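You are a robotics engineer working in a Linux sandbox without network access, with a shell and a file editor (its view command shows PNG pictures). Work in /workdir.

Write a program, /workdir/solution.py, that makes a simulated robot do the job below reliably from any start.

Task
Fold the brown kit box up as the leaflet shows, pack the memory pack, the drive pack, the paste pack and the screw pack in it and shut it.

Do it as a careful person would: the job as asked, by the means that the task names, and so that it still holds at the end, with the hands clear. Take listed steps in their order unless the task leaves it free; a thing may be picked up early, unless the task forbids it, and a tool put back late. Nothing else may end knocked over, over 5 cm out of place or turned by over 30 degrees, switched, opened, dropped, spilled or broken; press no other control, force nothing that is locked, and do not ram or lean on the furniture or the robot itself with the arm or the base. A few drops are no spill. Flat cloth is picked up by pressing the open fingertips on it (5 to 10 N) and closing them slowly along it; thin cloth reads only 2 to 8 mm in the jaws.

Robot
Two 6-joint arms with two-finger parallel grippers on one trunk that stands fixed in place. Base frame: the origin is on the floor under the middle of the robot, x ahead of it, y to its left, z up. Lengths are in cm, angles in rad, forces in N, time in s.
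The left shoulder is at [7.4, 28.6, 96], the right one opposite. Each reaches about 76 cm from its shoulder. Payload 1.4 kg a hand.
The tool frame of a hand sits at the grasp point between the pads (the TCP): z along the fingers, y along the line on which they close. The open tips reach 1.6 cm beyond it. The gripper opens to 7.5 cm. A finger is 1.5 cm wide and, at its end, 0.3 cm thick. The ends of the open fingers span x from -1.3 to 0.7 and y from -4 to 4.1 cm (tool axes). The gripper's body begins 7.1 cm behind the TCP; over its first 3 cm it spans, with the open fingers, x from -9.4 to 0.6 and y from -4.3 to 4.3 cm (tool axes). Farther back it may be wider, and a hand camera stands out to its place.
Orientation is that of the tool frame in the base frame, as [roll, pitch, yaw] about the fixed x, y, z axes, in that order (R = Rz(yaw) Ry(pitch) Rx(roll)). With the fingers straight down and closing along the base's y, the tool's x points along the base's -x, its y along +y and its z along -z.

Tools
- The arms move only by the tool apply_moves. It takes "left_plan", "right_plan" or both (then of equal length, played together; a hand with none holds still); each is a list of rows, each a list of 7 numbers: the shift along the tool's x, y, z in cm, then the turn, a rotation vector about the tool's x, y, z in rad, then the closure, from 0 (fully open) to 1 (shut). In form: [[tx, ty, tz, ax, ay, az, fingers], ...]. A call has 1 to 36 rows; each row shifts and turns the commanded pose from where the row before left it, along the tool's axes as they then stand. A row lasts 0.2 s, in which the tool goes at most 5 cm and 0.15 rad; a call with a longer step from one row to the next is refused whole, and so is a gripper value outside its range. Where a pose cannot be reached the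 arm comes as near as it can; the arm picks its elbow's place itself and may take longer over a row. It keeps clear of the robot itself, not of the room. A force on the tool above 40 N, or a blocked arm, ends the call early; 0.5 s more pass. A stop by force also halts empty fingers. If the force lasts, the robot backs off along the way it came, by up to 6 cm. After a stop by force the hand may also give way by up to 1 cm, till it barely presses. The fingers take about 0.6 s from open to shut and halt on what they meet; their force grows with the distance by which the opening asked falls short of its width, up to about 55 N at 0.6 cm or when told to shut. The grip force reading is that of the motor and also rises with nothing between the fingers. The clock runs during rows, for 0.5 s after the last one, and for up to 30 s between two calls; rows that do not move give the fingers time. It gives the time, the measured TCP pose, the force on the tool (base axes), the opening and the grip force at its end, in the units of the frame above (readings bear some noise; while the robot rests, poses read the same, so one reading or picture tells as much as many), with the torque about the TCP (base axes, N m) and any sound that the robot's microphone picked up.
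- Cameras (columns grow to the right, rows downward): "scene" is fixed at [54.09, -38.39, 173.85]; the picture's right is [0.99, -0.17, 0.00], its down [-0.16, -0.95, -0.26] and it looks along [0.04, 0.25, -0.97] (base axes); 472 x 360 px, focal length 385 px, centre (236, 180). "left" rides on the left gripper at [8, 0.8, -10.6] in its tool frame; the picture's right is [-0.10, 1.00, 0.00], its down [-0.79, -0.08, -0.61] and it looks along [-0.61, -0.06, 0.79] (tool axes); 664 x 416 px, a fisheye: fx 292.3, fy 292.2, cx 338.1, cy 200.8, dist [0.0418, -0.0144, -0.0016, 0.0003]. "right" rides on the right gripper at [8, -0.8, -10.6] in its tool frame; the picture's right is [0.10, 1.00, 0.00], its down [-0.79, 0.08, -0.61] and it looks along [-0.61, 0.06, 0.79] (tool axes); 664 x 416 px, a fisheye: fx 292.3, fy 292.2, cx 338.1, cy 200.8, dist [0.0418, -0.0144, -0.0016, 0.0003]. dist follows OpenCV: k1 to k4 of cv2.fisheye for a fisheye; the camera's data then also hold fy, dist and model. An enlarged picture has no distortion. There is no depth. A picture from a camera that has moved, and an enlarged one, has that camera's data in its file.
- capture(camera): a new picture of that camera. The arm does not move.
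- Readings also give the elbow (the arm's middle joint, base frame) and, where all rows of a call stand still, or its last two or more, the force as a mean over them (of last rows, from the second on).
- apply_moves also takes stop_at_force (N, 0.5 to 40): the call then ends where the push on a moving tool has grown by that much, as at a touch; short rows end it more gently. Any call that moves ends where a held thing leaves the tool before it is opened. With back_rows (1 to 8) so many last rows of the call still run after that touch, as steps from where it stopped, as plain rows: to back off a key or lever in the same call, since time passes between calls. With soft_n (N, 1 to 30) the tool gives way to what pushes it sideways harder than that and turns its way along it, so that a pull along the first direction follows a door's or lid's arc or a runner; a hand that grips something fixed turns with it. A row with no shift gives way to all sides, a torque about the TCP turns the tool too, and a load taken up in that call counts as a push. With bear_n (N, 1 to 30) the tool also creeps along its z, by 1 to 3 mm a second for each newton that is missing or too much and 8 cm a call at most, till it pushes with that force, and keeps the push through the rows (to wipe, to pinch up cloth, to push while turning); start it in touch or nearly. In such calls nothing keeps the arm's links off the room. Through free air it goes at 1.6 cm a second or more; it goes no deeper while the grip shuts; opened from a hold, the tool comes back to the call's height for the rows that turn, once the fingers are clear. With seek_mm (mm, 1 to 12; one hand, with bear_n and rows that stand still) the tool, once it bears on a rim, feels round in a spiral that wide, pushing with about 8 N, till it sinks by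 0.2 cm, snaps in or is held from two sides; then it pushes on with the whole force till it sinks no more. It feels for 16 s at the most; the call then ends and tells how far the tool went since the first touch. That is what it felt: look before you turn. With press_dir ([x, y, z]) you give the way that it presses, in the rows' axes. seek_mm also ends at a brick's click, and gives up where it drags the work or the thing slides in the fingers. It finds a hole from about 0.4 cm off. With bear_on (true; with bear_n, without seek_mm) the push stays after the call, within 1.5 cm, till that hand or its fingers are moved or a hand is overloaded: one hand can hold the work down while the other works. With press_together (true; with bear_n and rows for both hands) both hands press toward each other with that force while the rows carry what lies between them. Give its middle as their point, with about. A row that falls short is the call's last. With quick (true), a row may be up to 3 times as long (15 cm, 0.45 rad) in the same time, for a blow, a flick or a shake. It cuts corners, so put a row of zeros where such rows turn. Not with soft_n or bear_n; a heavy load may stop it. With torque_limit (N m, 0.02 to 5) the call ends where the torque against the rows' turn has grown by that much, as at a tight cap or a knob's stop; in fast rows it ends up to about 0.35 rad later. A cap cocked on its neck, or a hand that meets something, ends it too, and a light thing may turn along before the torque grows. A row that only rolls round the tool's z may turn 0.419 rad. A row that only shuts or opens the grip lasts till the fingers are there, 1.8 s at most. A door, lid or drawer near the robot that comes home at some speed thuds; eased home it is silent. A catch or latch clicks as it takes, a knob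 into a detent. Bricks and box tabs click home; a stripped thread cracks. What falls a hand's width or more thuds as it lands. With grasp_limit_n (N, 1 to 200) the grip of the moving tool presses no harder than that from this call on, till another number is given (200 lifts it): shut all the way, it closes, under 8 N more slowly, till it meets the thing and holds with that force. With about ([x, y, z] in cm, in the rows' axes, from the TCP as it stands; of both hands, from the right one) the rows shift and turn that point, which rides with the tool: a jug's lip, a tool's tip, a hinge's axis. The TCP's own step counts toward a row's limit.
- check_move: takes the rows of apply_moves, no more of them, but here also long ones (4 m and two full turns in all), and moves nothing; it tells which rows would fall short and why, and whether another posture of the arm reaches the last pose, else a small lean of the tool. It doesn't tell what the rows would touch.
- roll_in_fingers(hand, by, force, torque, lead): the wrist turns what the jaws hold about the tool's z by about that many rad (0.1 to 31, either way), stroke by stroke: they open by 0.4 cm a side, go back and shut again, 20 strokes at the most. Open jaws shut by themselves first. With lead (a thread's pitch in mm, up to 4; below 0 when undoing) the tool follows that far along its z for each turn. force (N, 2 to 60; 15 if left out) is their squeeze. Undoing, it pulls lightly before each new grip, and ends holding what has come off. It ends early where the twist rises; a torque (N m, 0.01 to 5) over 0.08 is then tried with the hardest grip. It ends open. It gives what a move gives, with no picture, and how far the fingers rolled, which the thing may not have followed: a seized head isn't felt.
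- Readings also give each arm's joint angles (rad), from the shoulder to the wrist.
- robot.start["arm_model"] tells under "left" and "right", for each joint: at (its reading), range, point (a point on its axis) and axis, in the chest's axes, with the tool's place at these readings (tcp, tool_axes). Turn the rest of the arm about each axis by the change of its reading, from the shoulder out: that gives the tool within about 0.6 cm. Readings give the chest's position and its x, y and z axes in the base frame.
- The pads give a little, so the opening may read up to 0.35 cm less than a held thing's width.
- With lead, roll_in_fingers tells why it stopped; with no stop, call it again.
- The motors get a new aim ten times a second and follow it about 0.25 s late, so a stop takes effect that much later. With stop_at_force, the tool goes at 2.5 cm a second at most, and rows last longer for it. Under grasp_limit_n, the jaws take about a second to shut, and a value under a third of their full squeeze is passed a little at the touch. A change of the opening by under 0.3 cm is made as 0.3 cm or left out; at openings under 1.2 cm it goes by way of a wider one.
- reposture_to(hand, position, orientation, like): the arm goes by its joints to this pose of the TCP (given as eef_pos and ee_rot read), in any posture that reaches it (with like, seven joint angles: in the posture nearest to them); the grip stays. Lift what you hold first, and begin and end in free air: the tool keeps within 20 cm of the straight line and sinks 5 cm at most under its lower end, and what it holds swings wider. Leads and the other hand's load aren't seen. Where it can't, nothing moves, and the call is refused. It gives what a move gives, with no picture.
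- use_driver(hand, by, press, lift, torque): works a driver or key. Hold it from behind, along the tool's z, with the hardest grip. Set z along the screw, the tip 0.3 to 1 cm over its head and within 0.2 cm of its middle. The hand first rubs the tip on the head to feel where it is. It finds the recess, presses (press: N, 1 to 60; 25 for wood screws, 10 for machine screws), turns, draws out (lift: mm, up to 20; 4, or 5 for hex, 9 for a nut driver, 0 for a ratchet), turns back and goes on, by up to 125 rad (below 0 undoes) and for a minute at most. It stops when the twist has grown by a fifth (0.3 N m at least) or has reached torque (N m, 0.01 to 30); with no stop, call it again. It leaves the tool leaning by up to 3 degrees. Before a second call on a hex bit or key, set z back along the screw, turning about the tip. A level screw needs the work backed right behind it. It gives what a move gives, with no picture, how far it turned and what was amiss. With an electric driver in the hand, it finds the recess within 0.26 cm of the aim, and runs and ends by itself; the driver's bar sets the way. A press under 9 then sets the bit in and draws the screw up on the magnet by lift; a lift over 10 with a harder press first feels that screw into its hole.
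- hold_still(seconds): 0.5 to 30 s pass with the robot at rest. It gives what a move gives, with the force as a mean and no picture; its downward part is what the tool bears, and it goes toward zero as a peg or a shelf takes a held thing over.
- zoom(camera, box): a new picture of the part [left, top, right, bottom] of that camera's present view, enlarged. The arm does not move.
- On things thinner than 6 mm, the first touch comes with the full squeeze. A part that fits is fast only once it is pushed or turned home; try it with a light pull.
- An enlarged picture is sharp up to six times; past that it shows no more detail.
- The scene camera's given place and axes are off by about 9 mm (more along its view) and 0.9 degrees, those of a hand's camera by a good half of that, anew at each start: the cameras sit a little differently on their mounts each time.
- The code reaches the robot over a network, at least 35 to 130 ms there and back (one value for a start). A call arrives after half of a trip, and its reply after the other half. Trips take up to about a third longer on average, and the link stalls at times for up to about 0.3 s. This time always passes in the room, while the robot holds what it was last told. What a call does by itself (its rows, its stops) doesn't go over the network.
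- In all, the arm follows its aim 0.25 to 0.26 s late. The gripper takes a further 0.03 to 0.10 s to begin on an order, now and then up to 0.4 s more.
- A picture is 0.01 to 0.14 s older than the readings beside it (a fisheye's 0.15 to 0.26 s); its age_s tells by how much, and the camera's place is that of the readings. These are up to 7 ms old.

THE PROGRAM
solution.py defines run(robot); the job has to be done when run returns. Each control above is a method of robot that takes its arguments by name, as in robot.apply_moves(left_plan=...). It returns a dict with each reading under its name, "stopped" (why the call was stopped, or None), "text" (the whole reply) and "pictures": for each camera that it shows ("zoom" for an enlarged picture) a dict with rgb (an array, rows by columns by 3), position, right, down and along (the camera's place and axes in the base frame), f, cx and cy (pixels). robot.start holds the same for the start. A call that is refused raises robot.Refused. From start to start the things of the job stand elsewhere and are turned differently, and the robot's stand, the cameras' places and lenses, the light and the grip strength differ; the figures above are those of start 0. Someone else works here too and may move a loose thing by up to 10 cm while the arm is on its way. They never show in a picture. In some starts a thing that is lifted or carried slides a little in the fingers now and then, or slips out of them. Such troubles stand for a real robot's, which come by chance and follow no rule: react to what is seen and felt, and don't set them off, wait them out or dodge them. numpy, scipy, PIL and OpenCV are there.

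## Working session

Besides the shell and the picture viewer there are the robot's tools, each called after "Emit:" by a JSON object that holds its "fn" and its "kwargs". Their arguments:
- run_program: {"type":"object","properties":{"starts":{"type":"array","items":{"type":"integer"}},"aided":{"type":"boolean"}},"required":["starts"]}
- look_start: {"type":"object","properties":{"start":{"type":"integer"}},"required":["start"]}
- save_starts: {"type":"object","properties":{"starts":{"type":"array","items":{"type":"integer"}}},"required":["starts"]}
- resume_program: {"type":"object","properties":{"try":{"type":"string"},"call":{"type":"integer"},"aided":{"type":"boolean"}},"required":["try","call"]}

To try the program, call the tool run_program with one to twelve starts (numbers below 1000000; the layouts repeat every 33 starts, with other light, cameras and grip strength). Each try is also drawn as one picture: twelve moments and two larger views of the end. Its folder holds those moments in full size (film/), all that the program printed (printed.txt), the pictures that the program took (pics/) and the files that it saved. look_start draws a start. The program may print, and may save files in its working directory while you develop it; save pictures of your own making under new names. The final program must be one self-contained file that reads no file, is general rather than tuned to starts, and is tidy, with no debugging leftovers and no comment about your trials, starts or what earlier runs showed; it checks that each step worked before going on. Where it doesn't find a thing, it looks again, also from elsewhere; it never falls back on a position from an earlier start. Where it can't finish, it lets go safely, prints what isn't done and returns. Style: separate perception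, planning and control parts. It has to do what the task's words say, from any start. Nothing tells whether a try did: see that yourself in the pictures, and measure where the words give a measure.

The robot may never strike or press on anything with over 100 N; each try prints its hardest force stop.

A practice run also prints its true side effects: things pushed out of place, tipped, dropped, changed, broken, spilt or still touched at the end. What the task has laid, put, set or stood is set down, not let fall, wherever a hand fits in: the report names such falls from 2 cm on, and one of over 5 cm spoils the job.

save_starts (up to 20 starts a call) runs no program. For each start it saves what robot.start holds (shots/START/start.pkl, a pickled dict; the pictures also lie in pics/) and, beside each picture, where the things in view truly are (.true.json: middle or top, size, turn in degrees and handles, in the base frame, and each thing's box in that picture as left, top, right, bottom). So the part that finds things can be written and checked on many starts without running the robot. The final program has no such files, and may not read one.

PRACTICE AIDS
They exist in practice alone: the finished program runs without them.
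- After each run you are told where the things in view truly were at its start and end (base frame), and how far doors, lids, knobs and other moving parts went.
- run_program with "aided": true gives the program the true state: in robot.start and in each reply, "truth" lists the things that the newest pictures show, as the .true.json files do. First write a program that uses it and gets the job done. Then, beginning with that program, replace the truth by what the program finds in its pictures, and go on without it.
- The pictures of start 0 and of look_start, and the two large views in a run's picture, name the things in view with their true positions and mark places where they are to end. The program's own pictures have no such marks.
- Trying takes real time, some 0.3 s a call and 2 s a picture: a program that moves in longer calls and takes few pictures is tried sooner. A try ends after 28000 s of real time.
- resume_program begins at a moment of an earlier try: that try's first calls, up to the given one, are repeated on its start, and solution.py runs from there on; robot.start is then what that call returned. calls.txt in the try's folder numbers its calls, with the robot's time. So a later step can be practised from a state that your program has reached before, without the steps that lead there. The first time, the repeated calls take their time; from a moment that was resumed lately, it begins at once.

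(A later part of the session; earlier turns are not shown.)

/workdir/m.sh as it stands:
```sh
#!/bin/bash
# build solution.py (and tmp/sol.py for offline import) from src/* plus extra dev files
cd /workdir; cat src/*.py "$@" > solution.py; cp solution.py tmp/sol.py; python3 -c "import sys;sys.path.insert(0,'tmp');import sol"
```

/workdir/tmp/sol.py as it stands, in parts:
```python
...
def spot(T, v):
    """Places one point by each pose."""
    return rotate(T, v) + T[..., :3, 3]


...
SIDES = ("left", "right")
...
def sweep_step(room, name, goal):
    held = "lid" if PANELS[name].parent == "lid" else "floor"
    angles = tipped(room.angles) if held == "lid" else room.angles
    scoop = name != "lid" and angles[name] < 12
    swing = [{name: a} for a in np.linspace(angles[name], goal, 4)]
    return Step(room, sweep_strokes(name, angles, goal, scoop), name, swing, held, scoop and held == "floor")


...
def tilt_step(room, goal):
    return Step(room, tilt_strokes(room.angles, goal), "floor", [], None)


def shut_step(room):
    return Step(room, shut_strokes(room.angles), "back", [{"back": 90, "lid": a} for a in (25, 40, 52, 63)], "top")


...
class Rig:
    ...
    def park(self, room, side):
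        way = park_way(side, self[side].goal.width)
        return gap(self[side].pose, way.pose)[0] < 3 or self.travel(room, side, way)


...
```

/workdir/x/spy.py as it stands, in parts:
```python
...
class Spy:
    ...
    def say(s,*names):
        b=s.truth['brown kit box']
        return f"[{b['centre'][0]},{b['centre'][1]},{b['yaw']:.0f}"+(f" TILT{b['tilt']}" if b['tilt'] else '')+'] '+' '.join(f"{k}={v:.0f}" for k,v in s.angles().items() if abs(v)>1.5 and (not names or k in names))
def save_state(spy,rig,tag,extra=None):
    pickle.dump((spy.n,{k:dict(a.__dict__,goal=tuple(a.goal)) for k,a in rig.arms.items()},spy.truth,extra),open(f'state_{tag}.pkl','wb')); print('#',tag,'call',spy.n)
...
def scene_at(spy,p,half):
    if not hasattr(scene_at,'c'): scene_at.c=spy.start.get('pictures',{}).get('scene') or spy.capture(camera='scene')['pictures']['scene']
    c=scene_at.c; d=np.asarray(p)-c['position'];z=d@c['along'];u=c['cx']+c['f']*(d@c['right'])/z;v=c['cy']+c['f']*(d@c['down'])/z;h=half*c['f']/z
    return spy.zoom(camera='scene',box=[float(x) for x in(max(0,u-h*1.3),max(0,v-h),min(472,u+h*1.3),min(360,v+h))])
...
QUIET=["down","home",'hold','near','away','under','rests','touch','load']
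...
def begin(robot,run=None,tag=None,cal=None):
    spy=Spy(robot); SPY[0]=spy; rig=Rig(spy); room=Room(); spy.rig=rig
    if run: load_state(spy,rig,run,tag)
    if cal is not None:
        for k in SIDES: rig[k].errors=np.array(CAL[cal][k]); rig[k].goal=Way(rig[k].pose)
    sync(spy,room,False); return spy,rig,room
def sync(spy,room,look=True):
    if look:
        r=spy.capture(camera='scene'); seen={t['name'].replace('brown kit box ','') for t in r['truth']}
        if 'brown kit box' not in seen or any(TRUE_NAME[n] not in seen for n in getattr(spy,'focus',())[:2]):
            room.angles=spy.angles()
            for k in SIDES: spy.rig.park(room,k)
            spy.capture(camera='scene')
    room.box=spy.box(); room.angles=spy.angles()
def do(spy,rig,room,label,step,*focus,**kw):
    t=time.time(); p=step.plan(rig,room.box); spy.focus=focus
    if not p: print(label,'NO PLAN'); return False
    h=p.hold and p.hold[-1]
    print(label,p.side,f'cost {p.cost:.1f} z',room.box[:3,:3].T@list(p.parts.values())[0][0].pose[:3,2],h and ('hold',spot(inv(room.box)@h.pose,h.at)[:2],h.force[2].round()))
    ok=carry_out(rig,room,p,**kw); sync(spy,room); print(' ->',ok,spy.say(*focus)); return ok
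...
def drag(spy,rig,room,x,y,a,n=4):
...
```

```bash
cd /workdir; cat src/47_moving.py src/50_control.py src/55_skills.py
```

```text
# ======================================================================== planning: moving the box

DRAG_SPOTS = {"floor": [(0, 0), (-5, 0), (5, 0), (0, -4), (0, 4), (-6.5, -4), (6.5, -4), (-6.5, 4), (6.5, 4)],
              "front": [(-7, -8.6), (0, -8.6), (7, -8.6)], "inner": [(-6.5, -14), (0, -14), (6.5, -14)],
              "back": [(-7, 8.6), (0, 8.6), (7, 8.6)], "lid": [(-6.5, 14), (6.5, 14), (0, 15), (-6.5, 20), (6.5, 20)]}
DRAG_PRESS = 9.0


def course(start, target):
    """Poses of the box on its way."""
    far, angle = gap(start, target)
    return np.array([blend(start, target, s) for s in np.linspace(0, 1, int(max(far / 4, angle / 0.15)) + 3)])


def usable(room, arm, ways, cost, groups, most):
    """Of each group of ways, the best few that the arm can follow without touching anything."""
    found = np.flatnonzero(reachable(arm.side, ways.pose).all(1))
    least = slack(arm, picked(ways, found)).min(1)
    found, cost = found[least > 0.07], (cost[found] + 4 * np.maximum(0, 0.3 - least))[least > 0.07]
    chosen = np.concatenate([np.zeros(0, int)] + [
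        thinned(np.flatnonzero(groups[found] == g)[np.argsort(cost[groups[found] == g])], most) for g in set(groups[found])])
    if len(chosen):
        own = picked(ways, found[chosen])
        chosen = chosen[room.margin(arm, arm.joints_for(own.pose), own.width).min(1) > 0.6]
    return found[chosen], cost[chosen]


def drag_plan(rig, room, target):
    """Fingertips press on the flat blank and slide it: one to shift it, two far apart to turn it as well."""
    flat = [name for name in DRAG_SPOTS if frames(room.angles)[name][2, 2] > np.cos(rad(4))]
    spots = np.array([[*at, CARD] for name in flat for at in DRAG_SPOTS[name]])
    boxes, turned = course(room.box, target), pointing(*TURNS[TURNS[:, 0] > 50].T)
    which = np.repeat(np.arange(len(spots)), len(turned))
    R = np.tile(turned, (len(spots), 1, 1))[:, None]
    places = np.swapaxes(apply(boxes, spots), 0, 1)[which]
    ways = touch(R, fingertip(R), places, 0, DRAG_PRESS * (0.45 * unit(np.gradient(places, axis=1)) - UP))
    card = standing(room.angles)
    clear = np.ones(len(R), bool)
    for k in (0, -1) if len(card) else ():
        centres = apply(inv(boxes[k]) @ ways.pose[:, k], on_hand(HAND_BALLS, 0))
        clear &= (cKDTree(card).query(centres, distance_upper_bound=5)[0] - HAND_BALLS[:, 4]).min(1) > 0.6
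    ways, which = picked(ways, clear), which[clear]
    best = {side: usable(room, rig[side], ways, 1 + ways.pose[:, 0, 2, 2], which, 12) for side in SIDES}
    options = []
    if gap(room.box, target)[1] < rad(4):
        options = [(cost + 0.1 * norm(spots[which[i]]), {side: i}) for side in SIDES for i, cost in zip(*best[side])]
    elif len(best["left"][0]) and len(best["right"][0]):
        (left, left_cost), (right, right_cost) = best["left"], best["right"]
        keys = [0, len(boxes) // 2, -1]
        own = {side: stop_balls(rig[side], picked(ways, np.ix_(best[side][0], keys)))[:, :, 1] for side in SIDES}
        for n, (i, cost) in enumerate(zip(left, left_cost)):
            between = norm(spots[which[right]] - spots[which[i]])
            guard = np.min([apart(own["right"][:, k], own["left"][n, k]) for k in range(3)], 0)
            total = cost + right_cost + 30 / np.maximum(between, 1) + 0.3 * np.maximum(0, 4 - guard)
            options += [(total[k], {"left": i, "right": right[k]}) for k in np.flatnonzero((between > 15) & (guard > 1))]
    if not options:
        return None
    hands = {}
    for side, i in min(options, key=lambda option: option[0])[1].items():
        path = [picked(ways, (i, k)) for k in range(len(boxes))]
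        first, last = unloaded(path[0]), unloaded(path[-1])
        hands[side] = {"near": [shifted(first, 1.5 * UP)], "press": [first, first._replace(force=-DRAG_PRESS * UP)],
                       "drag": path, "away": [last._replace(force=-DRAG_PRESS * UP), last, shifted(last, 1.5 * UP)]}
    return hands


def lead_plan(rig, room, target):
    """The jaws take a standing side wall from above and lead the box."""
    cost, grips = [], []
    for name in ("sideL", "sideR"):
        more, stop = astride(hinge_frame(room.angles, name), (0, -3, 3))
        x = 4.2 * np.cos(rad(room.angles[name]))
        if room.angles[name] > 70:
            cost.append(more)
            grips.append(stop(x, 2.8, room.angles[name] - 90, width=3.0, finger=0))
    grips, boxes = Way(*(np.concatenate(part) for part in zip(*grips))), course(room.box, target)
    ways, card = stacked([placed(box, grips) for box in boxes]), standing(room.angles)
    options = [(total, side, i) for side in SIDES
               for i, total in zip(*usable(room, rig[side], ways, np.concatenate(cost), np.zeros(len(grips.width)), 30))]
    for _, side, i in sorted(options):
        if card_margin(picked(grips, i), card) > 0.3:
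            path = [picked(ways, (i, k)) for k in range(len(boxes))]
            shut = [way._replace(width=0.0) for way in path]
            return {side: {"near": [shifted(path[0], 3.5 * UP), path[0]], "grip": shut[:1], "drag": shut,
                           "open": path[-1:], "away": [shifted(path[-1], 3.5 * UP)]}}
    return None


def move_plan(rig, room, target):
    """Named lists of stops for each hand that take the box to the target or part of the way, or None."""
    walled = max(room.angles["sideL"], room.angles["sideR"]) > 70
    shift = pose(target[:3, 3], room.box[:3, :3])
    goals = [target, blend(room.box, target, 0.5), shift, blend(room.box, shift, 0.5), blend(room.box, target, 0.25)]
    for goal in goals:
        far, angle = gap(room.box, goal)
        for plan in (lead_plan, drag_plan) if walled else (drag_plan,):
            hands = (far > 1 or angle > rad(4)) and plan(rig, room, goal)
            if hands:
                return hands
    return None


# ======================================================================== control: the arms

class Stuck(Exception):
    """A step could not be carried out."""


class Arm(ArmModel):
    """One arm: where it is, and what it was last told."""

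    def __init__(self, side):
        super().__init__(side)
        self.moving = np.zeros(6)
        self.bias = np.array([0, -0.003, 0, 0, 0, 0])
        self.loaded = False
        self.q = self.width = self.squeeze = self.aim = self.goal = None

    def read(self, reply):
        self.q = np.array(reply[self.side + "_joint angles"])[[0, 1, 3, 4, 5, 6]]
        self.width = reply[self.side + "_grip_width"]
        self.squeeze = reply[self.side + "_finger_force"]

    @property
    def rest(self):
        return self.q - PLAY * self.moving

    @property
    def pose(self):
        return self.pose_at(self.rest)

    @property
    def miss(self):
        """How far the working point of the hand is from where it was sent."""
        return spot(self.pose, self.goal.at) - spot(self.goal.pose, self.goal.at)

    def felt(self):
        """The force that the hand exerts, from how far the joints trail their aims."""
        trail = inverse(self.side, self.aim)[0] - self.q - self.bias - self.moving * FRICTION
        spread = np.array([0.002, 0.004, 0.004, 0.004, 0.003, 0.003])
        model = levers(self.side, self.q, self.goal.at) / (STIFFNESS * spread)[:, None]
        return np.linalg.lstsq(model, trail / spread, rcond=None)[0]

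    def aims_for(self, stops, counts, by_joints):
        """Aims and openings that lead through the stops, allowing for friction and the wanted forces."""
        last = self.goal
        x = self.joints_for(last.pose) if np.any(last.force) else self.rest
        aims, run = [], np.zeros(6)
        for stop, count in zip(stops, counts):
            q0, q1 = self.joints_for(last.pose), self.joints_for(stop.pose)
            for s in np.arange(1, count + 1) / count:
                q = q0 + s * (q1 - q0) if by_joints else self.joints_for(blend(last.pose, stop.pose, s))
                mix = Way(None, *(np.add(a, s * np.subtract(b, a)) for a, b in zip(last[1:], stop[1:])))
                step = q - x
                moves = np.abs(step) > 0.001
                run = np.where(moves, np.where(np.sign(step) == self.moving, run, 0) + np.abs(step), run)
                self.moving = np.where(moves, np.sign(step), self.moving)
                x = np.where(moves, q, x)
                aim = x + lead(self.side, q, mix) + self.bias + self.moving * (FRICTION + PLAY)
                aims.append((forward(self.side, np.clip(aim, Q_LOW + 0.003, Q_HIGH - 0.003)), mix.width))
            last = stop
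        self.goal = last
        return aims, x, run

    def rows_to(self, T, width, parts):
        start, rows = self.aim, []
        for share in np.arange(1, parts + 1) / parts:
            now = blend(start, T, share)
            D, self.aim = inv(self.aim) @ now, now
            rows.append([*D[:3, 3].tolist(), *turn_vec(D[:3, :3]).tolist(), float(np.clip(1 - width / OPEN, 0, 1))])
        return rows


class Rig:
    """Both arms, moved along ways given in true base coordinates."""

    def __init__(self, robot):
        self.robot = robot
        self.arms = {side: Arm(side) for side in SIDES}
        self.heard = ""
        self.read(robot.start)
        for arm in self.arms.values():
            arm.aim, arm.goal = forward(arm.side, arm.q), Way(arm.pose)

    def __getitem__(self, side):
        return self.arms[side]

    def read(self, reply):
        for arm in self.arms.values():
            arm.read(reply)
        self.heard += " ".join(re.findall(r"heard: (.*)", reply.get("text", "")))
        return reply

    def follow(self, ways, step=1.0, turn_step=0.07, by_joints=False, free=False, **options):
        """Moves the hands through their lists of stops together. Tells whether they got through."""
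        counts = []
        for i in range(len(next(iter(ways.values())))):
            count = 1
            for side, stops in ways.items():
                last = stops[i - 1] if i else self[side].goal
                far, angle = gap(last.pose, stops[i].pose)
                count = max(count, far / step, angle / turn_step, norm(stops[i].force - last.force) / 4)
            counts.append(int(np.ceil(count * (1.4 if by_joints else 1))))
        plans = {side: self[side].aims_for(stops, counts, by_joints) for side, stops in ways.items()}
        if not self.send({side: plan[0] for side, plan in plans.items()}, **options):
            return False
        if free:
            for side, (_, q, run) in plans.items():
                arm = self[side]
                if np.abs(q - arm.rest).max() > 0.03:
                    self.anchor(side)
                    return False
                arm.bias = arm.bias + np.where(run > 0.008, 0.3 * np.clip(q - arm.rest, -0.01, 0.01), 0)
        return True

    def move(self, side, *stops, **options):
        return self.follow({side: list(stops)}, **options)

    def send(self, aims, **options):
        """Plays the aims as rows. Tells whether the hands got to the last one."""
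        count, done = len(next(iter(aims.values()))), 0
        while done < count:
            rows, sources = {side: [] for side in aims}, []
            for i in range(done, count):
                gaps = [gap(self[side].aim, aims[side][i][0]) for side in aims]
                parts = int(np.ceil(max(max(far / 4.8, angle / 0.14, 0.001) for far, angle in gaps)))
                if sources and len(sources) + parts > 36:
                    break
                sources += [i] * parts
                for side in aims:
                    rows[side] += self[side].rows_to(*aims[side][i], parts)
            reply = self.read(self.robot.apply_moves(**{side + "_plan": rows[side] for side in rows}, **options))
            done = sources[-1] + 1
            if reply["stopped"] or "out of reach" in reply["text"]:
                goals = {side: self[side].goal for side in aims}
                for side in SIDES:
                    if side in aims:
                        self.anchor(side)
                    elif reply["stopped"]:
                        self.command(side, self[side].aim)
                lost = re.search(r"row (\d+).*left the tool", reply["text"])
                if not lost or any(self[side].loaded for side in aims):
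                    return False
                done = min(sources[int(lost[1]) - 1] + 1, count - 1 + (len(sources) == 1))
                for side in aims:
                    self[side].goal = goals[side]
        return True

    def command(self, side, T):
        """Tells the arm its pose anew; a stop may have changed it."""
        arm = self[side]
        try:
            self.read(self.robot.reposture_to(
                hand=side, position=T[:3, 3].tolist(), like=np.insert(inverse(side, T)[0], 2, 0).tolist(),
                orientation=Rotation.from_matrix(T[:3, :3]).as_euler("xyz").tolist()))
            arm.aim = T
        except self.robot.Refused:
            arm.aim = forward(side, arm.q)

    def anchor(self, side):
        """Lets the arm rest where it is."""
        arm = self[side]
        self.command(side, forward(side, np.clip(arm.q + arm.bias, Q_LOW + 0.003, Q_HIGH - 0.003)))
        arm.goal = Way(arm.pose, arm.goal.width, at=arm.goal.at)

    def push_through(self, side, stops, most=6.0, **options):
        """Follows the stops one by one, adding up to `most` newtons where the fingertip strays from them."""
        arm, extra = self[side], np.zeros(3)
        for stop in stops:
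            for _ in range(3):
                if not self.move(side, stop._replace(force=stop.force + extra), **options):
                    return False
                lever = levers(side, arm.q, stop.at)
                give = 100 * lever.T @ (lever / STIFFNESS[:, None]) + 0.12 * np.eye(3)
                extra = extra - 0.9 * np.linalg.solve(give, arm.miss)
                spent = norm(extra) > most
                extra *= min(1, most / norm(extra))
                if norm(arm.miss) < 0.5 or spent:
                    break
            trace("~", arm)
        return True

    def settle(self, side, within=0.15):
        arm = self[side]
        for _ in range(3):
            if norm(arm.miss) > within:
                self.move(side, arm.goal, free=True)

    def grip(self, side, width, **options):
        arm = self[side]
        arm.goal = arm.goal._replace(width=width)
        return self.send({side: [(arm.aim, width)]}, **options)

    def travel(self, room, side, way, load=None):
        """Takes the hand through free air to a stop. Tells whether there was a way."""
        arm = self[side]
        for _ in range(3):
            route = find_route(arm, self[OTHER[side]], room, arm.joints_for(arm.goal.pose), arm.joints_for(way.pose),
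                               max(arm.width, way.width), load)
            if route is None:
                return False
            stops = [way._replace(pose=arm.pose_at(q)) for q in route[:-1]] + [way]
            if self.move(side, *stops, by_joints=True, free=True, step=4.5, turn_step=0.13):
                return True
        return False

    def park(self, room, side):
        way = park_way(side, self[side].goal.width)
        return gap(self[side].pose, way.pose)[0] < 3 or self.travel(room, side, way)


# ======================================================================== control: carrying out strokes

PACE = {"near": 0.7, "touch": 0.5, "load": 0.6, "prise": 1.0, "under": 1.1, "press": 0.8, "drag": 1.2, "over": 0.9, "down": 0.6,
        "home": 0.5, "away": 1.5, "roll": 1.0, "in": 0.6}


def bring(rig, room, ways):
    """Takes the hands through free air to their stops, parking a hand that is in the way."""
    for order, parked in ((list(ways), []), (list(ways), [OTHER[list(ways)[0]]]), (list(ways)[::-1], SIDES)):
        for side in parked:
            rig.park(room, side)
        if all(rig.travel(room, side, ways[side]) for side in order):
            return
    raise Stuck("no free way for the arms")


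def press(rig, side, stops):
    rig.settle(side, 0.25)
    rig.move(side, *stops[1:], step=0.8)
    trace("hold", rig[side])


def let_up(rig, side, stops):
    rig.move(side, *stops[-2::-1], step=0.8)


def carry_out(rig, room, plan, dwell=0):
    """Does a planned step. Tells whether the hands got through it."""
    side, helper = plan.side, OTHER[plan.side]
    arm, first = rig[side], next(iter(plan.parts.values()))[0]
    angles, scoops = room.angles, "under" in plan.parts
    early = plan.tip or (not scoops and plan.hold)
    if not plan.hold:
        rig.park(room, helper)
        bring(rig, room, {side: first})
    elif plan.tip or (early and "tipped" in plan.pressed):
        rig.park(room, side)
        bring(rig, room, {helper: early[0]})
    else:
        bring(rig, room, {helper: plan.hold[0], side: first})
    if early:
        press(rig, helper, early)
        room.angles = tipped(angles) if plan.tip else plan.pressed
    through = gap(arm.goal.pose, first.pose)[0] < 0.1 or rig.travel(room, side, first)
    room.angles = angles
    holding = early
    if through:
        rig.settle(side)
        offset = np.zeros(3)
        for name, part in plan.parts.items():
            if through or name in ("open", "away"):
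                if name == "in":
                    let_up(rig, helper, holding)
                    holding = None
                if name in ("grip", "open"):
                    rig.grip(side, part[0].width)
                elif name in ("over", "in"):
                    through = rig.push_through(side, part, step=PACE[name])
                else:
                    through &= rig.move(side, *[shifted(way, offset) for way in part], step=PACE[name])
                if name == "touch":
                    offset[2] += np.clip(arm.miss[2], -0.6, 0.6)
                if name == "load":
                    offset[:2] += np.clip(arm.miss[:2], -1, 1)
                if name in ("over", "roll", "home") and dwell and not (name == "over" and "home" in plan.parts):
                    rig.read(rig.robot.hold_still(seconds=dwell))
                trace(name, arm)
                if name == "under":
                    if plan.tip:
                        let_up(rig, helper, plan.tip)
                        through &= rig.travel(room, helper, plan.hold[0])
                        trace("rests", arm)
                    holding = through and plan.hold
                    if holding:
                        press(rig, helper, plan.hold)
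    if holding:
        let_up(rig, helper, holding)
    return through


def act(rig, room, hands):
    """Takes one hand or both through their named lists of stops together."""
    for side in SIDES:
        if side not in hands:
            rig.park(room, side)
    bring(rig, room, {side: parts["near"][0] for side, parts in hands.items()})
    through = True
    for name in next(iter(hands.values())):
        if name in ("grip", "open"):
            for side, parts in hands.items():
                rig.grip(side, parts[name][0].width)
        elif through or name == "away":
            through &= rig.follow({side: parts[name] for side, parts in hands.items()}, step=PACE[name])
    return through
```

```bash
cd /workdir; cat x/spy.py x/t1.py x/grid.py x/g1.py; ls dev runs | head -120
```

```text
import pickle,time
np.set_printoptions(precision=2,suppress=True,linewidth=170)
TRUE_NAME={'front':'front wall','top':'wall top','inner':'inner wall','back':'back wall','lid':'lid','flap':'lid flap','sideL':'left side','sideR':'right side','earL':'left front ear','earR':'right front ear','heelL':'left back ear','heelR':'right back ear','wingL':'left lid wing','wingR':'right lid wing'}
class Spy:
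    def __init__(s,robot):
        s.r=robot; s.start=robot.start; s.Refused=robot.Refused; s.truth={}; s.t=0; s.n=0; s.take(robot.start)
    def take(s,r):
        s.t=r.get('t',s.t); s.last=r
        for t in r.get('truth',[]) or []: s.truth[t['name'].replace('brown kit box ','')]=t
    def __getattr__(s,name):
        def call(**kw):
            try: r=getattr(s.r,name)(**kw)
            except s.Refused as e: print('  REFUSED',name,str(e)[:100]); raise
            s.take(r); s.n+=1
            if name in('apply_moves','reposture_to','hold_still'):
                odd=[l for l in r['text'].split('\n') if l and not l.startswith(('t:','left_','right_','chest','left joints','right joints','stops so far'))]
                if odd: print('  !!',s.t,str(odd)[:130])
            return r
        return call
    def box(s):
        b=s.truth['brown kit box']; return pose([*b['centre'][:2],74],rz(np.radians(b['yaw'])))
    def angles(s): return {n:s.truth[TRUE_NAME[n]]['now'] if TRUE_NAME[n] in s.truth else 0. for n in HINGES}
    def say(s,*names):
        b=s.truth['brown kit box']
        return f"[{b['centre'][0]},{b['centre'][1]},{b['yaw']:.0f}"+(f" TILT{b['tilt']}" if b['tilt'] else '')+'] '+' '.join(f"{k}={v:.0f}" for k,v in s.angles().items() if abs(v)>1.5 and (not names or k in names))
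def save_state(spy,rig,tag,extra=None):
    pickle.dump((spy.n,{k:dict(a.__dict__,goal=tuple(a.goal)) for k,a in rig.arms.items()},spy.truth,extra),open(f'state_{tag}.pkl','wb')); print('#',tag,'call',spy.n)
def load_state(spy,rig,run,tag):
    spy.n,A,truth,extra=pickle.load(open(f'/workdir/runs/{run}/state_{tag}.pkl','rb'))
    for k,d in A.items(): rig[k].__dict__.update(d,goal=Way(*d['goal']))
    spy.truth=truth; spy.take(spy.start); return extra
def scene_at(spy,p,half):
    if not hasattr(scene_at,'c'): scene_at.c=spy.start.get('pictures',{}).get('scene') or spy.capture(camera='scene')['pictures']['scene']
    c=scene_at.c; d=np.asarray(p)-c['position'];z=d@c['along'];u=c['cx']+c['f']*(d@c['right'])/z;v=c['cy']+c['f']*(d@c['down'])/z;h=half*c['f']/z
    return spy.zoom(camera='scene',box=[float(x) for x in(max(0,u-h*1.3),max(0,v-h),min(472,u+h*1.3),min(360,v+h))])
CAL={0: {'left': [0.007, -0.0118, 0.0042, 0.0602, -0.0042, -0.015, 1.7726, 0.3076, -0.4436, -0.207, 0.0277, -0.025, -0.0017, 0.0004, 0.0021], 'right': [-0.0158, -0.0143, 0.007, 0.005, -0.0115, 0.0174, -0.0397, 0.2711, -0.1185, -0.4584, 0.2258, -0.3472, 0.0007, 0.0008, 0.0041]}, 9: {'left': [0.0002, -0.0171, 0.0109, -0.0198, 0.0222, -0.0137, 0.0078, -0.3492, 0.0386, 0.1447, 0.4, 0.1203, -0.0097, -0.0019, -0.0013], 'right': [0.0079, -0.0133, 0.0028, 0.0323, 0.0258, 0.0589, 1.1338, -0.2319, -0.2032, -0.1028, -0.0909, -0.7378, 0.0009, -0.009, -0.0026]}, 20: {'left': [0.0115, -0.0235, 0.0162, 0.057, 0.0467, 0.0521, 1.9381, -0.6013, -0.4282, -0.087, 0.1868, -0.0783, -0.0006, 0.003, 0.0005], 'right': [0.0055, -0.0124, -0.0031, 0.0374, 0.0492, 0.0161, 0.4564, 0.3793, -0.314, -0.8678, 0.1001, 0.8943, -0.0002, -0.0016, 0.0035]}}
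SPY=[None]
QUIET=["down","home",'hold','near','away','under','rests','touch','load']
def trace(name,arm):
    if name in QUIET: return
    s=SPY[0]; B=s.box()[:3,:3].T
    f=lambda v:','.join('%.1f'%x for x in v)
    print(f' {name} m {f(B@arm.miss)} f {f(B@arm.felt())}',s.say(*getattr(s,'focus',())))
def begin(robot,run=None,tag=None,cal=None):
    spy=Spy(robot); SPY[0]=spy; rig=Rig(spy); room=Room(); spy.rig=rig
    if run: load_state(spy,rig,run,tag)
    if cal is not None:
        for k in SIDES: rig[k].errors=np.array(CAL[cal][k]); rig[k].goal=Way(rig[k].pose)
    sync(spy,room,False); return spy,rig,room
def sync(spy,room,look=True):
    if look:
        r=spy.capture(camera='scene'); seen={t['name'].replace('brown kit box ','') for t in r['truth']}
        if 'brown kit box' not in seen or any(TRUE_NAME[n] not in seen for n in getattr(spy,'focus',())[:2]):
            room.angles=spy.angles()
            for k in SIDES: spy.rig.park(room,k)
            spy.capture(camera='scene')
    room.box=spy.box(); room.angles=spy.angles()
def do(spy,rig,room,label,step,*focus,**kw):
    t=time.time(); p=step.plan(rig,room.box); spy.focus=focus
    if not p: print(label,'NO PLAN'); return False
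    h=p.hold and p.hold[-1]
    print(label,p.side,f'cost {p.cost:.1f} z',room.box[:3,:3].T@list(p.parts.values())[0][0].pose[:3,2],h and ('hold',spot(inv(room.box)@h.pose,h.at)[:2],h.force[2].round()))
    ok=carry_out(rig,room,p,**kw); sync(spy,room); print(' ->',ok,spy.say(*focus)); return ok
def stepwise(names):
    old=Rig.move
    def move(self,side,*stops,**o):
        if o.get('step') in [PACE[n] for n in names] and not o.get('by_joints'):
            ok=True
            for w in stops:
                ok&=old(self,side,w,**o); trace('. %.2f %.2f'%(spot(w.pose,w.at)[2]-74,SPY[0].truth['brown kit box']['centre'][2]),self[side])
            return ok
        return old(self,side,*stops,**o)
    Rig.move=move
def drag(spy,rig,room,x,y,a,n=4):
    T=pose([x,y,74],rz(rad(a)))
    for k in range(n):
        far,ang=gap(room.box,T)
        if far<1.2 and ang<rad(5): break
        t=time.time(); p=move_plan(rig,room,T); t=time.time()-t
        if not p: print('NO DRAG'); return
        d={s:(spot(inv(room.box)@v['drag'][0].pose,v['drag'][0].at)[:2].round(0).tolist()) for s,v in p.items()}
        ok=act(rig,room,p); spy.focus=(); sync(spy,room); print('drag',ok,d,'grip' in list(p.values())[0],f'{t:.1f}s',(x,y,a),'->',spy.say('lid','sideL','sideR'))
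def run(robot):
    spy,rig,room=begin(robot,'056_start9','tilt'); QUIET[:]=['near','hold']
    do(spy,rig,room,'shut',shut_step(room),'back','lid','flap','wingL','wingR',dwell=5)
    for k in SIDES: rig.park(room,k)
    sync(spy,room); print(spy.say())
    save_state(spy,rig,'shut')
    scene_at(spy,spot(room.box,[0,3,3]),13)
import sys,time,pickle; sys.path.insert(0,'/workdir/tmp')
from sol import *
from multiprocessing import Pool
class R: start=pickle.load(open('/workdir/shots/9/start.pkl','rb'))
rig=Rig(R); room=Room()
TRAY=dict(front=90,top=80,inner=98,earL=90,earR=90,sideL=90,sideR=90,heelL=90,heelR=90,lid=15)
def one(a):
    p=STEP.plan(rig,pose([a[0],a[1],74],rz(rad(a[2]))))
    return f'{p.side[0]}{p.cost:3.1f}' if p else '  - '
def grid(label,step,xs,ys,yaws):
    global STEP; STEP=step
    P=[(x,y,a) for a in yaws for x in xs for y in ys]
    with Pool(2) as pool: out=dict(zip(P,pool.map(one,P)))
    print(label,'  y=',ys,' blocks x=',xs)
    for a in yaws: print(f'{a:5}',' | '.join(' '.join(out[x,y,a] for y in ys) for x in xs))
from grid import *
room.angles.update(TRAY,wingL=100,wingR=100,flap=63,back=30)
s=shut_step(room); print(len(s.holds.all.width),len(s.cost),[s.fits(i) for i in range(0,70,7)])
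grid('shut',s,(26,33,40),(-5,1,7,13),(20,0,-20,-40,-60,-80,-100))
dev:
act_dev.py
arms_dev.py
box0.py
cal.py
ctl0.py
ctl1.py
dbg_dev.py
e1.py
e2.py
e3.py
e4.py
e5.py
e6.py
e7.py
e8.py
errfit.py
errfit_lib.py
fake.py
fit0.py
fold_dev.py
fr.py
fr2.py
hand_dev.py
hull.py
hull2.py
kin.py
mkcal.py
old_skills.py
old_strokes.py
ops_dev.py
plan_dev.py
sq_dev.py
sweep_dev.py
util.py

runs:
003_start18
004_start25
005_start25
006_start25
007_start0
007_start20
007_start9
008_start9
009_start0
010_start9
011_start9
012_start9
013_start9
014_start9
015_start9
016_start9
017_start20
017_start9
018_start9
019_start9
020_start9
021_start20
022_start9
023_start9
024_start9
025_start9
026_start9
027_start9
028_start9
029_start9
030_start9
031_start9
032_start9
033_start9
034_start9
035_start9
036_start9
037_start9
038_start9
039_start9
040_start9
041_start9
042_start9
043_start9
044_start9
045_start9
046_start9
047_start9
048_start9
049_start9
050_start9
051_start9
052_start9
053_start9
054_start9
055_start9
056_start9
057_start9
```

```bash
cd /workdir; cat > x/t1.py <<'E'
def run(robot):
    spy,rig,room=begin(robot,'055_start9','flap'); QUIET[:]=['near','hold','away']
    drag(spy,rig,room,32,5,-20)
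    do(spy,rig,room,'flap',sweep_step(room,'flap',112),'flap','lid','wingL','wingR',dwell=8)
    save_state(spy,rig,'flap')
    drag(spy,rig,room,40,7,-40)
    do(spy,rig,room,'tilt',tilt_step(room,65),'back','lid','flap',dwell=6)
    drag(spy,rig,room,40,4,-40)
    for k in SIDES: rig.park(room,k)
    sync(spy,room); print(spy.say())
    save_state(spy,rig,'tilt')
    scene_at(spy,spot(room.box,[0,6,3]),16)
E
./m.sh x/spy.py x/t1.py
```

```text
(no output)
```

Emit:
{"fn": "resume_program", "kwargs": {"try": "055_start9", "call": 350, "aided": true}}

```text
start 9: the program ran to its end; ended at 852 s after 56 calls; force stops 0; side effects: none; picture: runs/058_start9/film.png
truly, at the start (base frame, cm): brown kit box middle [45.8, 12.2, 74.1], turned -29.0 degrees; memory pack middle [63.8, -6.5, 75.2], turned -46.0 degrees; brown kit box inside top [45.9, 12.3, 74.3], turned -29.0 degrees; drive pack middle [68.8, -1.6, 75.2], turned -46.0 degrees; paste pack middle [58.7, -11.3, 75.3], turned -46.0 degrees; screw pack middle [53.8, -15.9, 75.3], turned -46.0 degrees; brown kit box left front ear middle [31.5, 10.2, 74.1], turned to -0.0 degrees (shut 90.0, open 0.0); brown kit box left side middle [35.8, 17.8, 74.1], turned to 0.0 degrees (shut 90.0, open 0.0); brown kit box front wall middle [41.7, 4.7, 74.1], turned to -0.0 degrees (shut 90.0, open 0.0); brown kit box wall top middle [40.3, 2.3, 74.1], turned to -0.0 degrees (shut 90.0, open 0.0); brown kit box inner wall middle [39.0, -0.1, 74.1], turned to -0.0 degrees (shut 90.0, open 0.0); brown kit box left back ear middle [39.9, 25.2, 74.1], turned to 0.0 degrees (shut 90.0, open 0.0); brown kit box back wall middle [50.0, 19.7, 74.1], turned to -0.0 degrees (shut 90.0, open 0.0);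 brown kit box right front ear middle [51.7, -1.1, 74.1], turned to -0.0 degrees (shut 90.0, open 0.0); brown kit box left lid wing middle [45.0, 32.0, 74.1], turned to 0.0 degrees (shut 90.0, open 0.0); brown kit box right side middle [55.9, 6.5, 74.1], turned to 0.0 degrees (shut 90.0, open 0.0)
truly, at the end (base frame, cm): brown kit box middle [39.8, 4.0, 74.2], turned -41.0 degrees; memory pack middle [63.8, -6.5, 75.2], turned -46.0 degrees; brown kit box inside top [39.9, 4.1, 74.3], turned -41.0 degrees; drive pack middle [68.8, -1.6, 75.2], turned -46.0 degrees; paste pack middle [58.7, -11.3, 75.3], turned -46.0 degrees; screw pack middle [53.8, -15.9, 75.3], turned -46.0 degrees; brown kit box left lid wing middle [42.1, 19.4, 82.1], turned to 101.7 degrees (shut 90.0, open 0.0); brown kit box lid flap middle [51.1, 17.1, 86.6], turned to 66.2 degrees (shut 90.0, open 0.0); brown kit box left back ear middle [38.7, 12.6, 76.5], turned to 90.9 degrees (shut 90.0, open 0.0); brown kit box lid middle [49.1, 14.8, 80.7], turned to 16.1 degrees (shut 90.0, open 0.0); brown kit box left side middle [32.9, 10.0, 76.6], turned to 90.2 degrees (shut 90.0, open 0.0); brown kit box back wall middle [45.2, 10.2, 75.4], turned to 30.5 degrees (shut 90.0, open 0.0); brown kit box right front ear middle [40.8, -4.5, 76.6], turned to 89.6 degrees (shut 90.0, open 0.0); brown kit box right lid wing middle [54.9, 8.3, 82.1], turned to 94.1 degrees (shut 90.0, open 0.0); brown kit box wall top middle [36.0, -0.4, 79.0], turned to 80.6 degrees (shut 90.0, open 0.0); brown kit box front wall middle [35.8, -0.7, 76.6], turned to 89.5 degrees (shut 90.0, open 0.0)
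truly, parts that move: brown kit box left front ear turns from 90 (shut) to 0 (open) degrees: -0 at the start, -0 to -0 on the way, -0 at the end; brown kit box left side turns from 90 (shut) to 0 (open) degrees: 0 at the start, 0 to 90.2 on the way, 90.2 at the end; brown kit box front wall turns from 90 (shut) to 0 (open) degrees: -0 at the start, -0 to 89.5 on the way, 89.5 at the end; brown kit box wall top turns from 90 (shut) to 0 (open) degrees: -0 at the start, -0 to 80.6 on the way, 80.6 at the end; brown kit box inner wall turns from 90 (shut) to 0 (open) degrees: -0 at the start, -0 to 98.5 on the way, 98.5 at the end; brown kit box left back ear turns from 90 (shut) to 0 (open) degrees: 0 at the start, 0 to 91 on the way, 90.9 at the end; brown kit box back wall turns from 90 (shut) to 0 (open) degrees: -0 at the start, -1.3 to 65.3 on the way, 30.5 at the end; brown kit box right front ear turns from 90 (shut) to 0 (open) degrees: -0 at the start, -0 to 89.6 on the way, 89.6 at the end
drag True {'right': [9.0, -0.0]} True 0.0s (32, 5, -20) -> [32.0,5.1,-20] lid=15 sideL=90 sideR=89
flap left cost 2.0 z [-0.   -0.17 -0.98] ('hold', array([-3.5, 13.5]), np.float64(-11.0))
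 ~ m -0.1,-0.4,0.4 f 1.2,-2.7,-3.6 [32.2,5.3,-20 TILT14] lid=15 flap=47 wingL=102 wingR=94
 ~ m -0.2,0.1,-0.2 f 1.1,-2.4,-3.2 [32.2,5.3,-20 TILT14] lid=15 flap=48 wingL=102 wingR=94
 ~ m -0.1,0.1,-0.2 f 1.4,-2.4,-2.8 [32.2,5.3,-20 TILT14] lid=15 flap=60 wingL=102 wingR=94
 ~ m -0.2,0.0,-0.2 f 1.3,-2.4,-2.0 [32.2,5.3,-20 TILT14] lid=15 flap=75 wingL=102 wingR=94
 ~ m -0.1,0.3,-0.2 f 1.5,-3.2,-3.3 [32.2,5.3,-20 TILT14] lid=15 flap=83 wingL=102 wingR=94
 ~ m -0.1,-0.0,-0.2 f 1.4,-4.3,-2.3 [32.2,5.3,-20 TILT14] lid=15 flap=101 wingL=102 wingR=94
 ~ m -0.0,0.1,-0.2 f 1.1,-4.0,-2.7 [32.2,5.3,-20 TILT14] lid=15 flap=113 wingL=102 wingR=94
 over m 0.0,0.0,-0.2 f 1.1,-3.8,-2.5 [32.2,5.3,-20 TILT14] lid=15 flap=114 wingL=102 wingR=94
 -> True [32.0,5.2,-20] lid=15 flap=66 wingL=102 wingR=94
# flap call 375
drag True {'left': [9.0, 0.0]} True 0.0s (40, 7, -40) -> [40.1,7.1,-41] lid=15 sideL=90 sideR=89
tilt left cost 1.1 z [ 0.01  0.42 -0.91] None
 grip m -0.1,0.1,-0.2 f -0.2,-0.4,1.5 [39.8,7.1,-42] lid=15 flap=66
 roll m -0.2,-0.0,-0.4 f 0.0,0.7,-4.7 [42.3,9.8,-41 TILT65] back=65 lid=16 flap=66
 drag m 0.0,0.1,-0.0 f -0.2,-0.1,1.0 [39.8,7.1,-42] back=31 lid=16 flap=66
 open m -0.0,0.0,-0.1 f -0.3,-0.1,1.2 [39.8,7.0,-42] back=31 lid=16 flap=66
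 -> True [39.8,7.0,-42] back=31 lid=16 flap=66
drag True {'left': [-9.0, 0.0]} True 0.0s (40, 4, -40) -> [39.8,4.0,-41] lid=16 sideL=90 sideR=89
[39.8,4.0,-41] front=90 top=81 inner=98 back=30 lid=16 flap=66 sideL=90 earL=90 heelL=91 wingL=102 sideR=89 earR=90 heelR=90 wingR=94
# tilt call 405
```

```bash
cd /workdir; cat > x/t1.py <<'E'
def run(robot):
    spy,rig,room=begin(robot,'058_start9','tilt'); QUIET[:]=['near','hold']
    do(spy,rig,room,'shut',shut_step(room),'back','lid','flap','wingL','wingR',dwell=8)
    for k in SIDES: rig.park(room,k)
    sync(spy,room); print(spy.say())
    save_state(spy,rig,'shut')
    scene_at(spy,spot(room.box,[0,3,3]),13)
    spy.hold_still(seconds=30); sync(spy,room); print(spy.say())
E
./m.sh x/spy.py x/t1.py
```

```text
(no output)
```

Emit:
{"fn": "resume_program", "kwargs": {"try": "058_start9", "call": 405, "aided": true}}

```text
start 9: the program ran to its end; ended at 944 s after 42 calls; force stops 0; side effects: none; picture: runs/059_start9/film.png
truly, at the start (base frame, cm): brown kit box middle [45.8, 12.2, 74.1], turned -29.0 degrees; memory pack middle [63.8, -6.5, 75.2], turned -46.0 degrees; brown kit box inside top [45.9, 12.3, 74.3], turned -29.0 degrees; drive pack middle [68.8, -1.6, 75.2], turned -46.0 degrees; paste pack middle [58.7, -11.3, 75.3], turned -46.0 degrees; screw pack middle [53.8, -15.9, 75.3], turned -46.0 degrees; brown kit box left front ear middle [31.5, 10.2, 74.1], turned to -0.0 degrees (shut 90.0, open 0.0); brown kit box left side middle [35.8, 17.8, 74.1], turned to 0.0 degrees (shut 90.0, open 0.0); brown kit box front wall middle [41.7, 4.7, 74.1], turned to -0.0 degrees (shut 90.0, open 0.0); brown kit box wall top middle [40.3, 2.3, 74.1], turned to -0.0 degrees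 (shut 90.0, open 0.0); brown kit box inner wall middle [39.0, -0.1, 74.1], turned to -0.0 degrees (shut 90.0, open 0.0); brown kit box left back ear middle [39.9, 25.2, 74.1], turned to 0.0 degrees (shut 90.0, open 0.0); brown kit box back wall middle [50.0, 19.7, 74.1], turned to -0.0 degrees (shut 90.0, open 0.0); brown kit box right front ear middle [51.7, -1.1, 74.1], turned to -0.0 degrees (shut 90.0, open 0.0); brown kit box left lid wing middle [45.0, 32.0, 74.1], turned to 0.0 degrees (shut 90.0, open 0.0); brown kit box right side middle [55.9, 6.5, 74.1], turned to 0.0 degrees (shut 90.0, open 0.0)
truly, at the end (base frame, cm): brown kit box middle [36.5, -1.4, 74.1], turned -19.0 degrees; memory pack middle [63.8, -6.5, 75.2], turned -46.0 degrees; brown kit box inside top [36.5, -1.2, 74.3], turned -19.0 degrees; drive pack middle [68.8, -1.6, 75.2], turned -46.0 degrees; paste pack middle [58.7, -11.3, 75.3], turned -46.0 degrees; screw pack middle [53.8, -15.9, 75.3], turned -46.0 degrees; brown kit box left lid wing middle [31.1, 8.8, 83.4], turned to 101.7 degrees (shut 90.0, open 0.0); brown kit box lid flap middle [39.1, 6.5, 90.2], turned to 41.4 degrees (shut 90.0, open 0.0); brown kit box lid middle [39.5, 7.8, 83.1], turned to 46.5 degrees (shut 90.0, open 0.0); brown kit box wall top middle [34.6, -6.9, 79.0], turned to 81.9 degrees (shut 90.0, open 0.0); brown kit box right front ear middle [40.6, -8.9, 76.6], turned to 89.6 degrees (shut 90.0, open 0.0); brown kit box front wall middle [34.5, -7.2, 76.6], turned to 89.5 degrees (shut 90.0, open 0.0); brown kit box inner wall middle [34.7, -6.6, 76.7], turned to 97.2 degrees (shut 90.0, open 0.0); brown kit box left back ear middle [32.2, 6.2, 76.5], turned to 89.6 degrees (shut 90.0, open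 0.0); brown kit box back wall middle [39.0, 6.1, 75.8], turned to 43.5 degrees (shut 90.0, open 0.0); brown kit box right lid wing middle [47.1, 3.4, 83.4], turned to 94.1 degrees (shut 90.0, open 0.0)
truly, parts that move: brown kit box left front ear turns from 90 (shut) to 0 (open) degrees: -0 at the start, -0 to -0 on the way, -0 at the end; brown kit box left side turns from 90 (shut) to 0 (open) degrees: 0 at the start, 0 to 90.2 on the way, 90.2 at the end; brown kit box front wall turns from 90 (shut) to 0 (open) degrees: -0 at the start, -0 to 90.1 on the way, 89.5 at the end; brown kit box wall top turns from 90 (shut) to 0 (open) degrees: -0 at the start, -0 to 81.9 on the way, 81.9 at the end; brown kit box inner wall turns from 90 (shut) to 0 (open) degrees: -0 at the start, -0 to 98.5 on the way, 97.2 at the end; brown kit box left back ear turns from 90 (shut) to 0 (open) degrees: 0 at the start, 0 to 91 on the way, 89.6 at the end; brown kit box back wall turns from 90 (shut) to 0 (open) degrees: -0 at the start, -1.3 to 65.3 on the way, 43.5 at the end; brown kit box right front ear turns from 90 (shut) to 0 (open) degrees: -0 at the start, -0 to 89.7 on the way, 89.6 at the end
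shut left cost 1.8 z [ 0.17  0.   -0.98] ('hold', array([ 8.4 , -5.85]), np.float64(-10.0))
 ~ m 0.1,-0.0,-0.2 f -0.1,-0.6,0.9 [39.8,4.0,-41] back=30 lid=17 flap=66 wingL=102 wingR=94
 ~ m -0.1,-0.2,-0.1 f -0.2,-0.6,0.5 [39.8,4.0,-41] back=30 lid=29 flap=66 wingL=102 wingR=94
 ~ m -0.1,0.1,0.0 f -0.1,-0.7,0.2 [39.7,4.0,-40] back=30 lid=36 flap=66 wingL=102 wingR=94
 ~ m 0.0,0.1,0.3 f 0.1,-0.7,-1.4 [39.7,3.9,-40] back=30 lid=48 flap=66 wingL=102 wingR=94
 ~ m -0.0,-0.0,-0.2 f -0.1,-0.7,-0.5 [39.6,3.9,-40] back=30 lid=49 flap=66 wingL=102 wingR=94
 ~ m 0.0,-0.0,0.1 f 0.1,-0.6,-1.7 [39.5,3.9,-39] back=30 lid=57 flap=66 wingL=102 wingR=94
 ~ m -0.1,-0.3,-0.1 f -0.1,0.9,-1.2 [39.2,3.8,-37] back=30 lid=62 flap=73 wingL=102 wingR=94
 ~ m -0.1,-0.0,-0.3 f 0.0,1.6,-0.8 [39.2,3.8,-37] back=30 lid=71 flap=83 wingL=102 wingR=94
 ~ m -0.0,0.4,0.1 f -0.1,0.5,-1.6 [40.1,4.1,-43] back=30 lid=72 flap=81 wingL=102 wingR=94
 ~ m -0.1,0.2,0.1 f -0.1,1.5,-0.7 [40.3,4.1,-43] back=30 lid=73 flap=81 wingL=102 wingR=94
 ~ m -0.0,0.3,0.4 f 0.2,1.5,-1.4 [40.3,4.2,-44] back=30 lid=75 flap=82 wingL=102 wingR=94
 ~ m 0.1,0.1,0.7 f 0.7,2.4,-6.2 [40.3,4.2,-44] back=30 lid=75 flap=81 wingL=102 wingR=94
 ~ m 0.1,0.2,1.2 f 0.9,3.2,-8.4 [40.3,4.2,-44] back=30 lid=75 flap=81 wingL=102 wingR=94
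 ~ m 0.0,-0.6,-0.9 f -0.7,0.2,0.6 [40.4,4.2,-44] back=30 lid=84 flap=46 wingL=102 wingR=94
 over m 0.0,-0.6,-0.9 f -0.7,0.2,0.6 [40.4,4.2,-44] back=30 lid=84 flap=46 wingL=102 wingR=94
 ~ m 0.0,-0.2,-0.3 f -0.2,-0.3,-1.5 [40.4,4.2,-44] back=30 lid=83 flap=50 wingL=102 wingR=94
 ~ m 0.0,-0.1,0.2 f 0.2,0.4,-3.7 [40.4,4.2,-44] back=30 lid=84 flap=44 wingL=102 wingR=94
 in m 0.0,-0.1,0.2 f 0.2,0.4,-3.7 [40.4,4.2,-44] back=30 lid=84 flap=44 wingL=102 wingR=94
 home m -0.0,-0.1,0.6 f 0.6,1.0,-10.0 [40.4,4.2,-44] back=30 lid=86 flap=23 wingL=102 wingR=94
 away m -0.1,0.0,0.0 f -0.2,-0.1,-0.3 [39.6,3.7,-40] back=30 lid=72 flap=41 wingL=102 wingR=94
 -> True [36.5,-1.4,-19] back=44 lid=46 flap=41 wingL=102 wingR=94
[36.5,-1.4,-19] front=90 top=82 inner=97 back=44 lid=46 flap=41 sideL=90 earL=90 heelL=90 wingL=102 sideR=89 earR=90 heelR=88 wingR=94
# shut call 444
[36.5,-1.4,-19] front=90 top=82 inner=97 back=44 lid=46 flap=41 sideL=90 earL=90 heelL=90 wingL=102 sideR=89 earR=90 heelR=88 wingR=94
```

View /workdir/runs/059_start9/film.png

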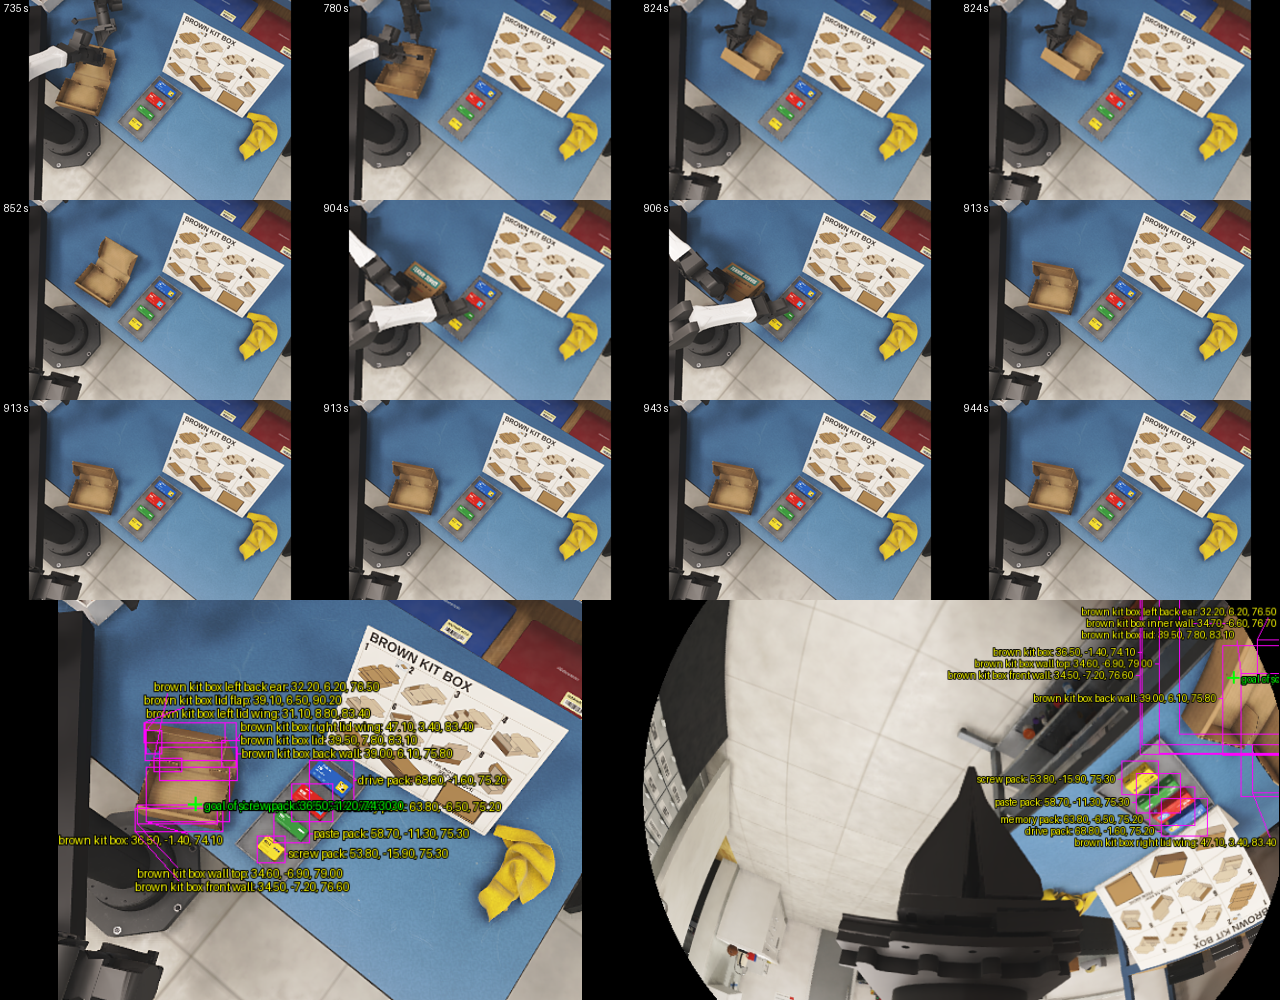

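```bash
cd /workdir; ls runs/059_start9/film runs/059_start9/pics | head -60; tail -45 runs/059_start9/calls.txt | cut -c1-150
```

```text
runs/059_start9/film:
00_735s.png
01_780s.png
02_824s.png
03_824s.png
04_852s.png
05_904s.png
06_906s.png
07_913s.png
08_913s.png
09_913s.png
10_943s.png
11_944s.png

runs/059_start9/pics:
471_scene.json
471_scene.png
507_scene.json
507_scene.png
510_scene.json
510_scene.png
511_scene.json
511_scene.png
512_zoom.json
512_zoom.png
514_scene.json
514_scene.png
403 849.7 s capture
404 852.3 s apply_moves
405 852.4 s capture
406 855.5 s apply_moves
407 858.5 s apply_moves
408 859.3 s apply_moves
409 861.5 s apply_moves
410 862.4 s apply_moves
411 863.1 s apply_moves
412 863.9 s apply_moves
413 866.7 s apply_moves
414 868.0 s apply_moves
415 870.2 s apply_moves
416 872.2 s apply_moves
417 874.1 s apply_moves
418 875.9 s apply_moves
419 876.8 s apply_moves
420 877.8 s apply_moves
421 878.8 s apply_moves
422 879.8 s apply_moves
423 880.5 s apply_moves
424 881.3 s apply_moves
425 882.3 s apply_moves
426 883.1 s apply_moves
427 883.9 s apply_moves
428 884.7 s apply_moves
429 885.4 s apply_moves
430 886.2 s apply_moves
431 888.0 s apply_moves
432 888.8 s apply_moves
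433 890.1 s apply_moves
434 892.3 s apply_moves
435 893.3 s apply_moves
436 894.3 s apply_moves
437 895.5 s apply_moves
438 904.0 s hold_still
439 905.6 s apply_moves
440 905.7 s capture
441 909.6 s apply_moves
442 912.6 s apply_moves
443 912.7 s capture
444 912.7 s capture
445 912.8 s zoom
446 943.4 s hold_still
447 943.5 s capture
```

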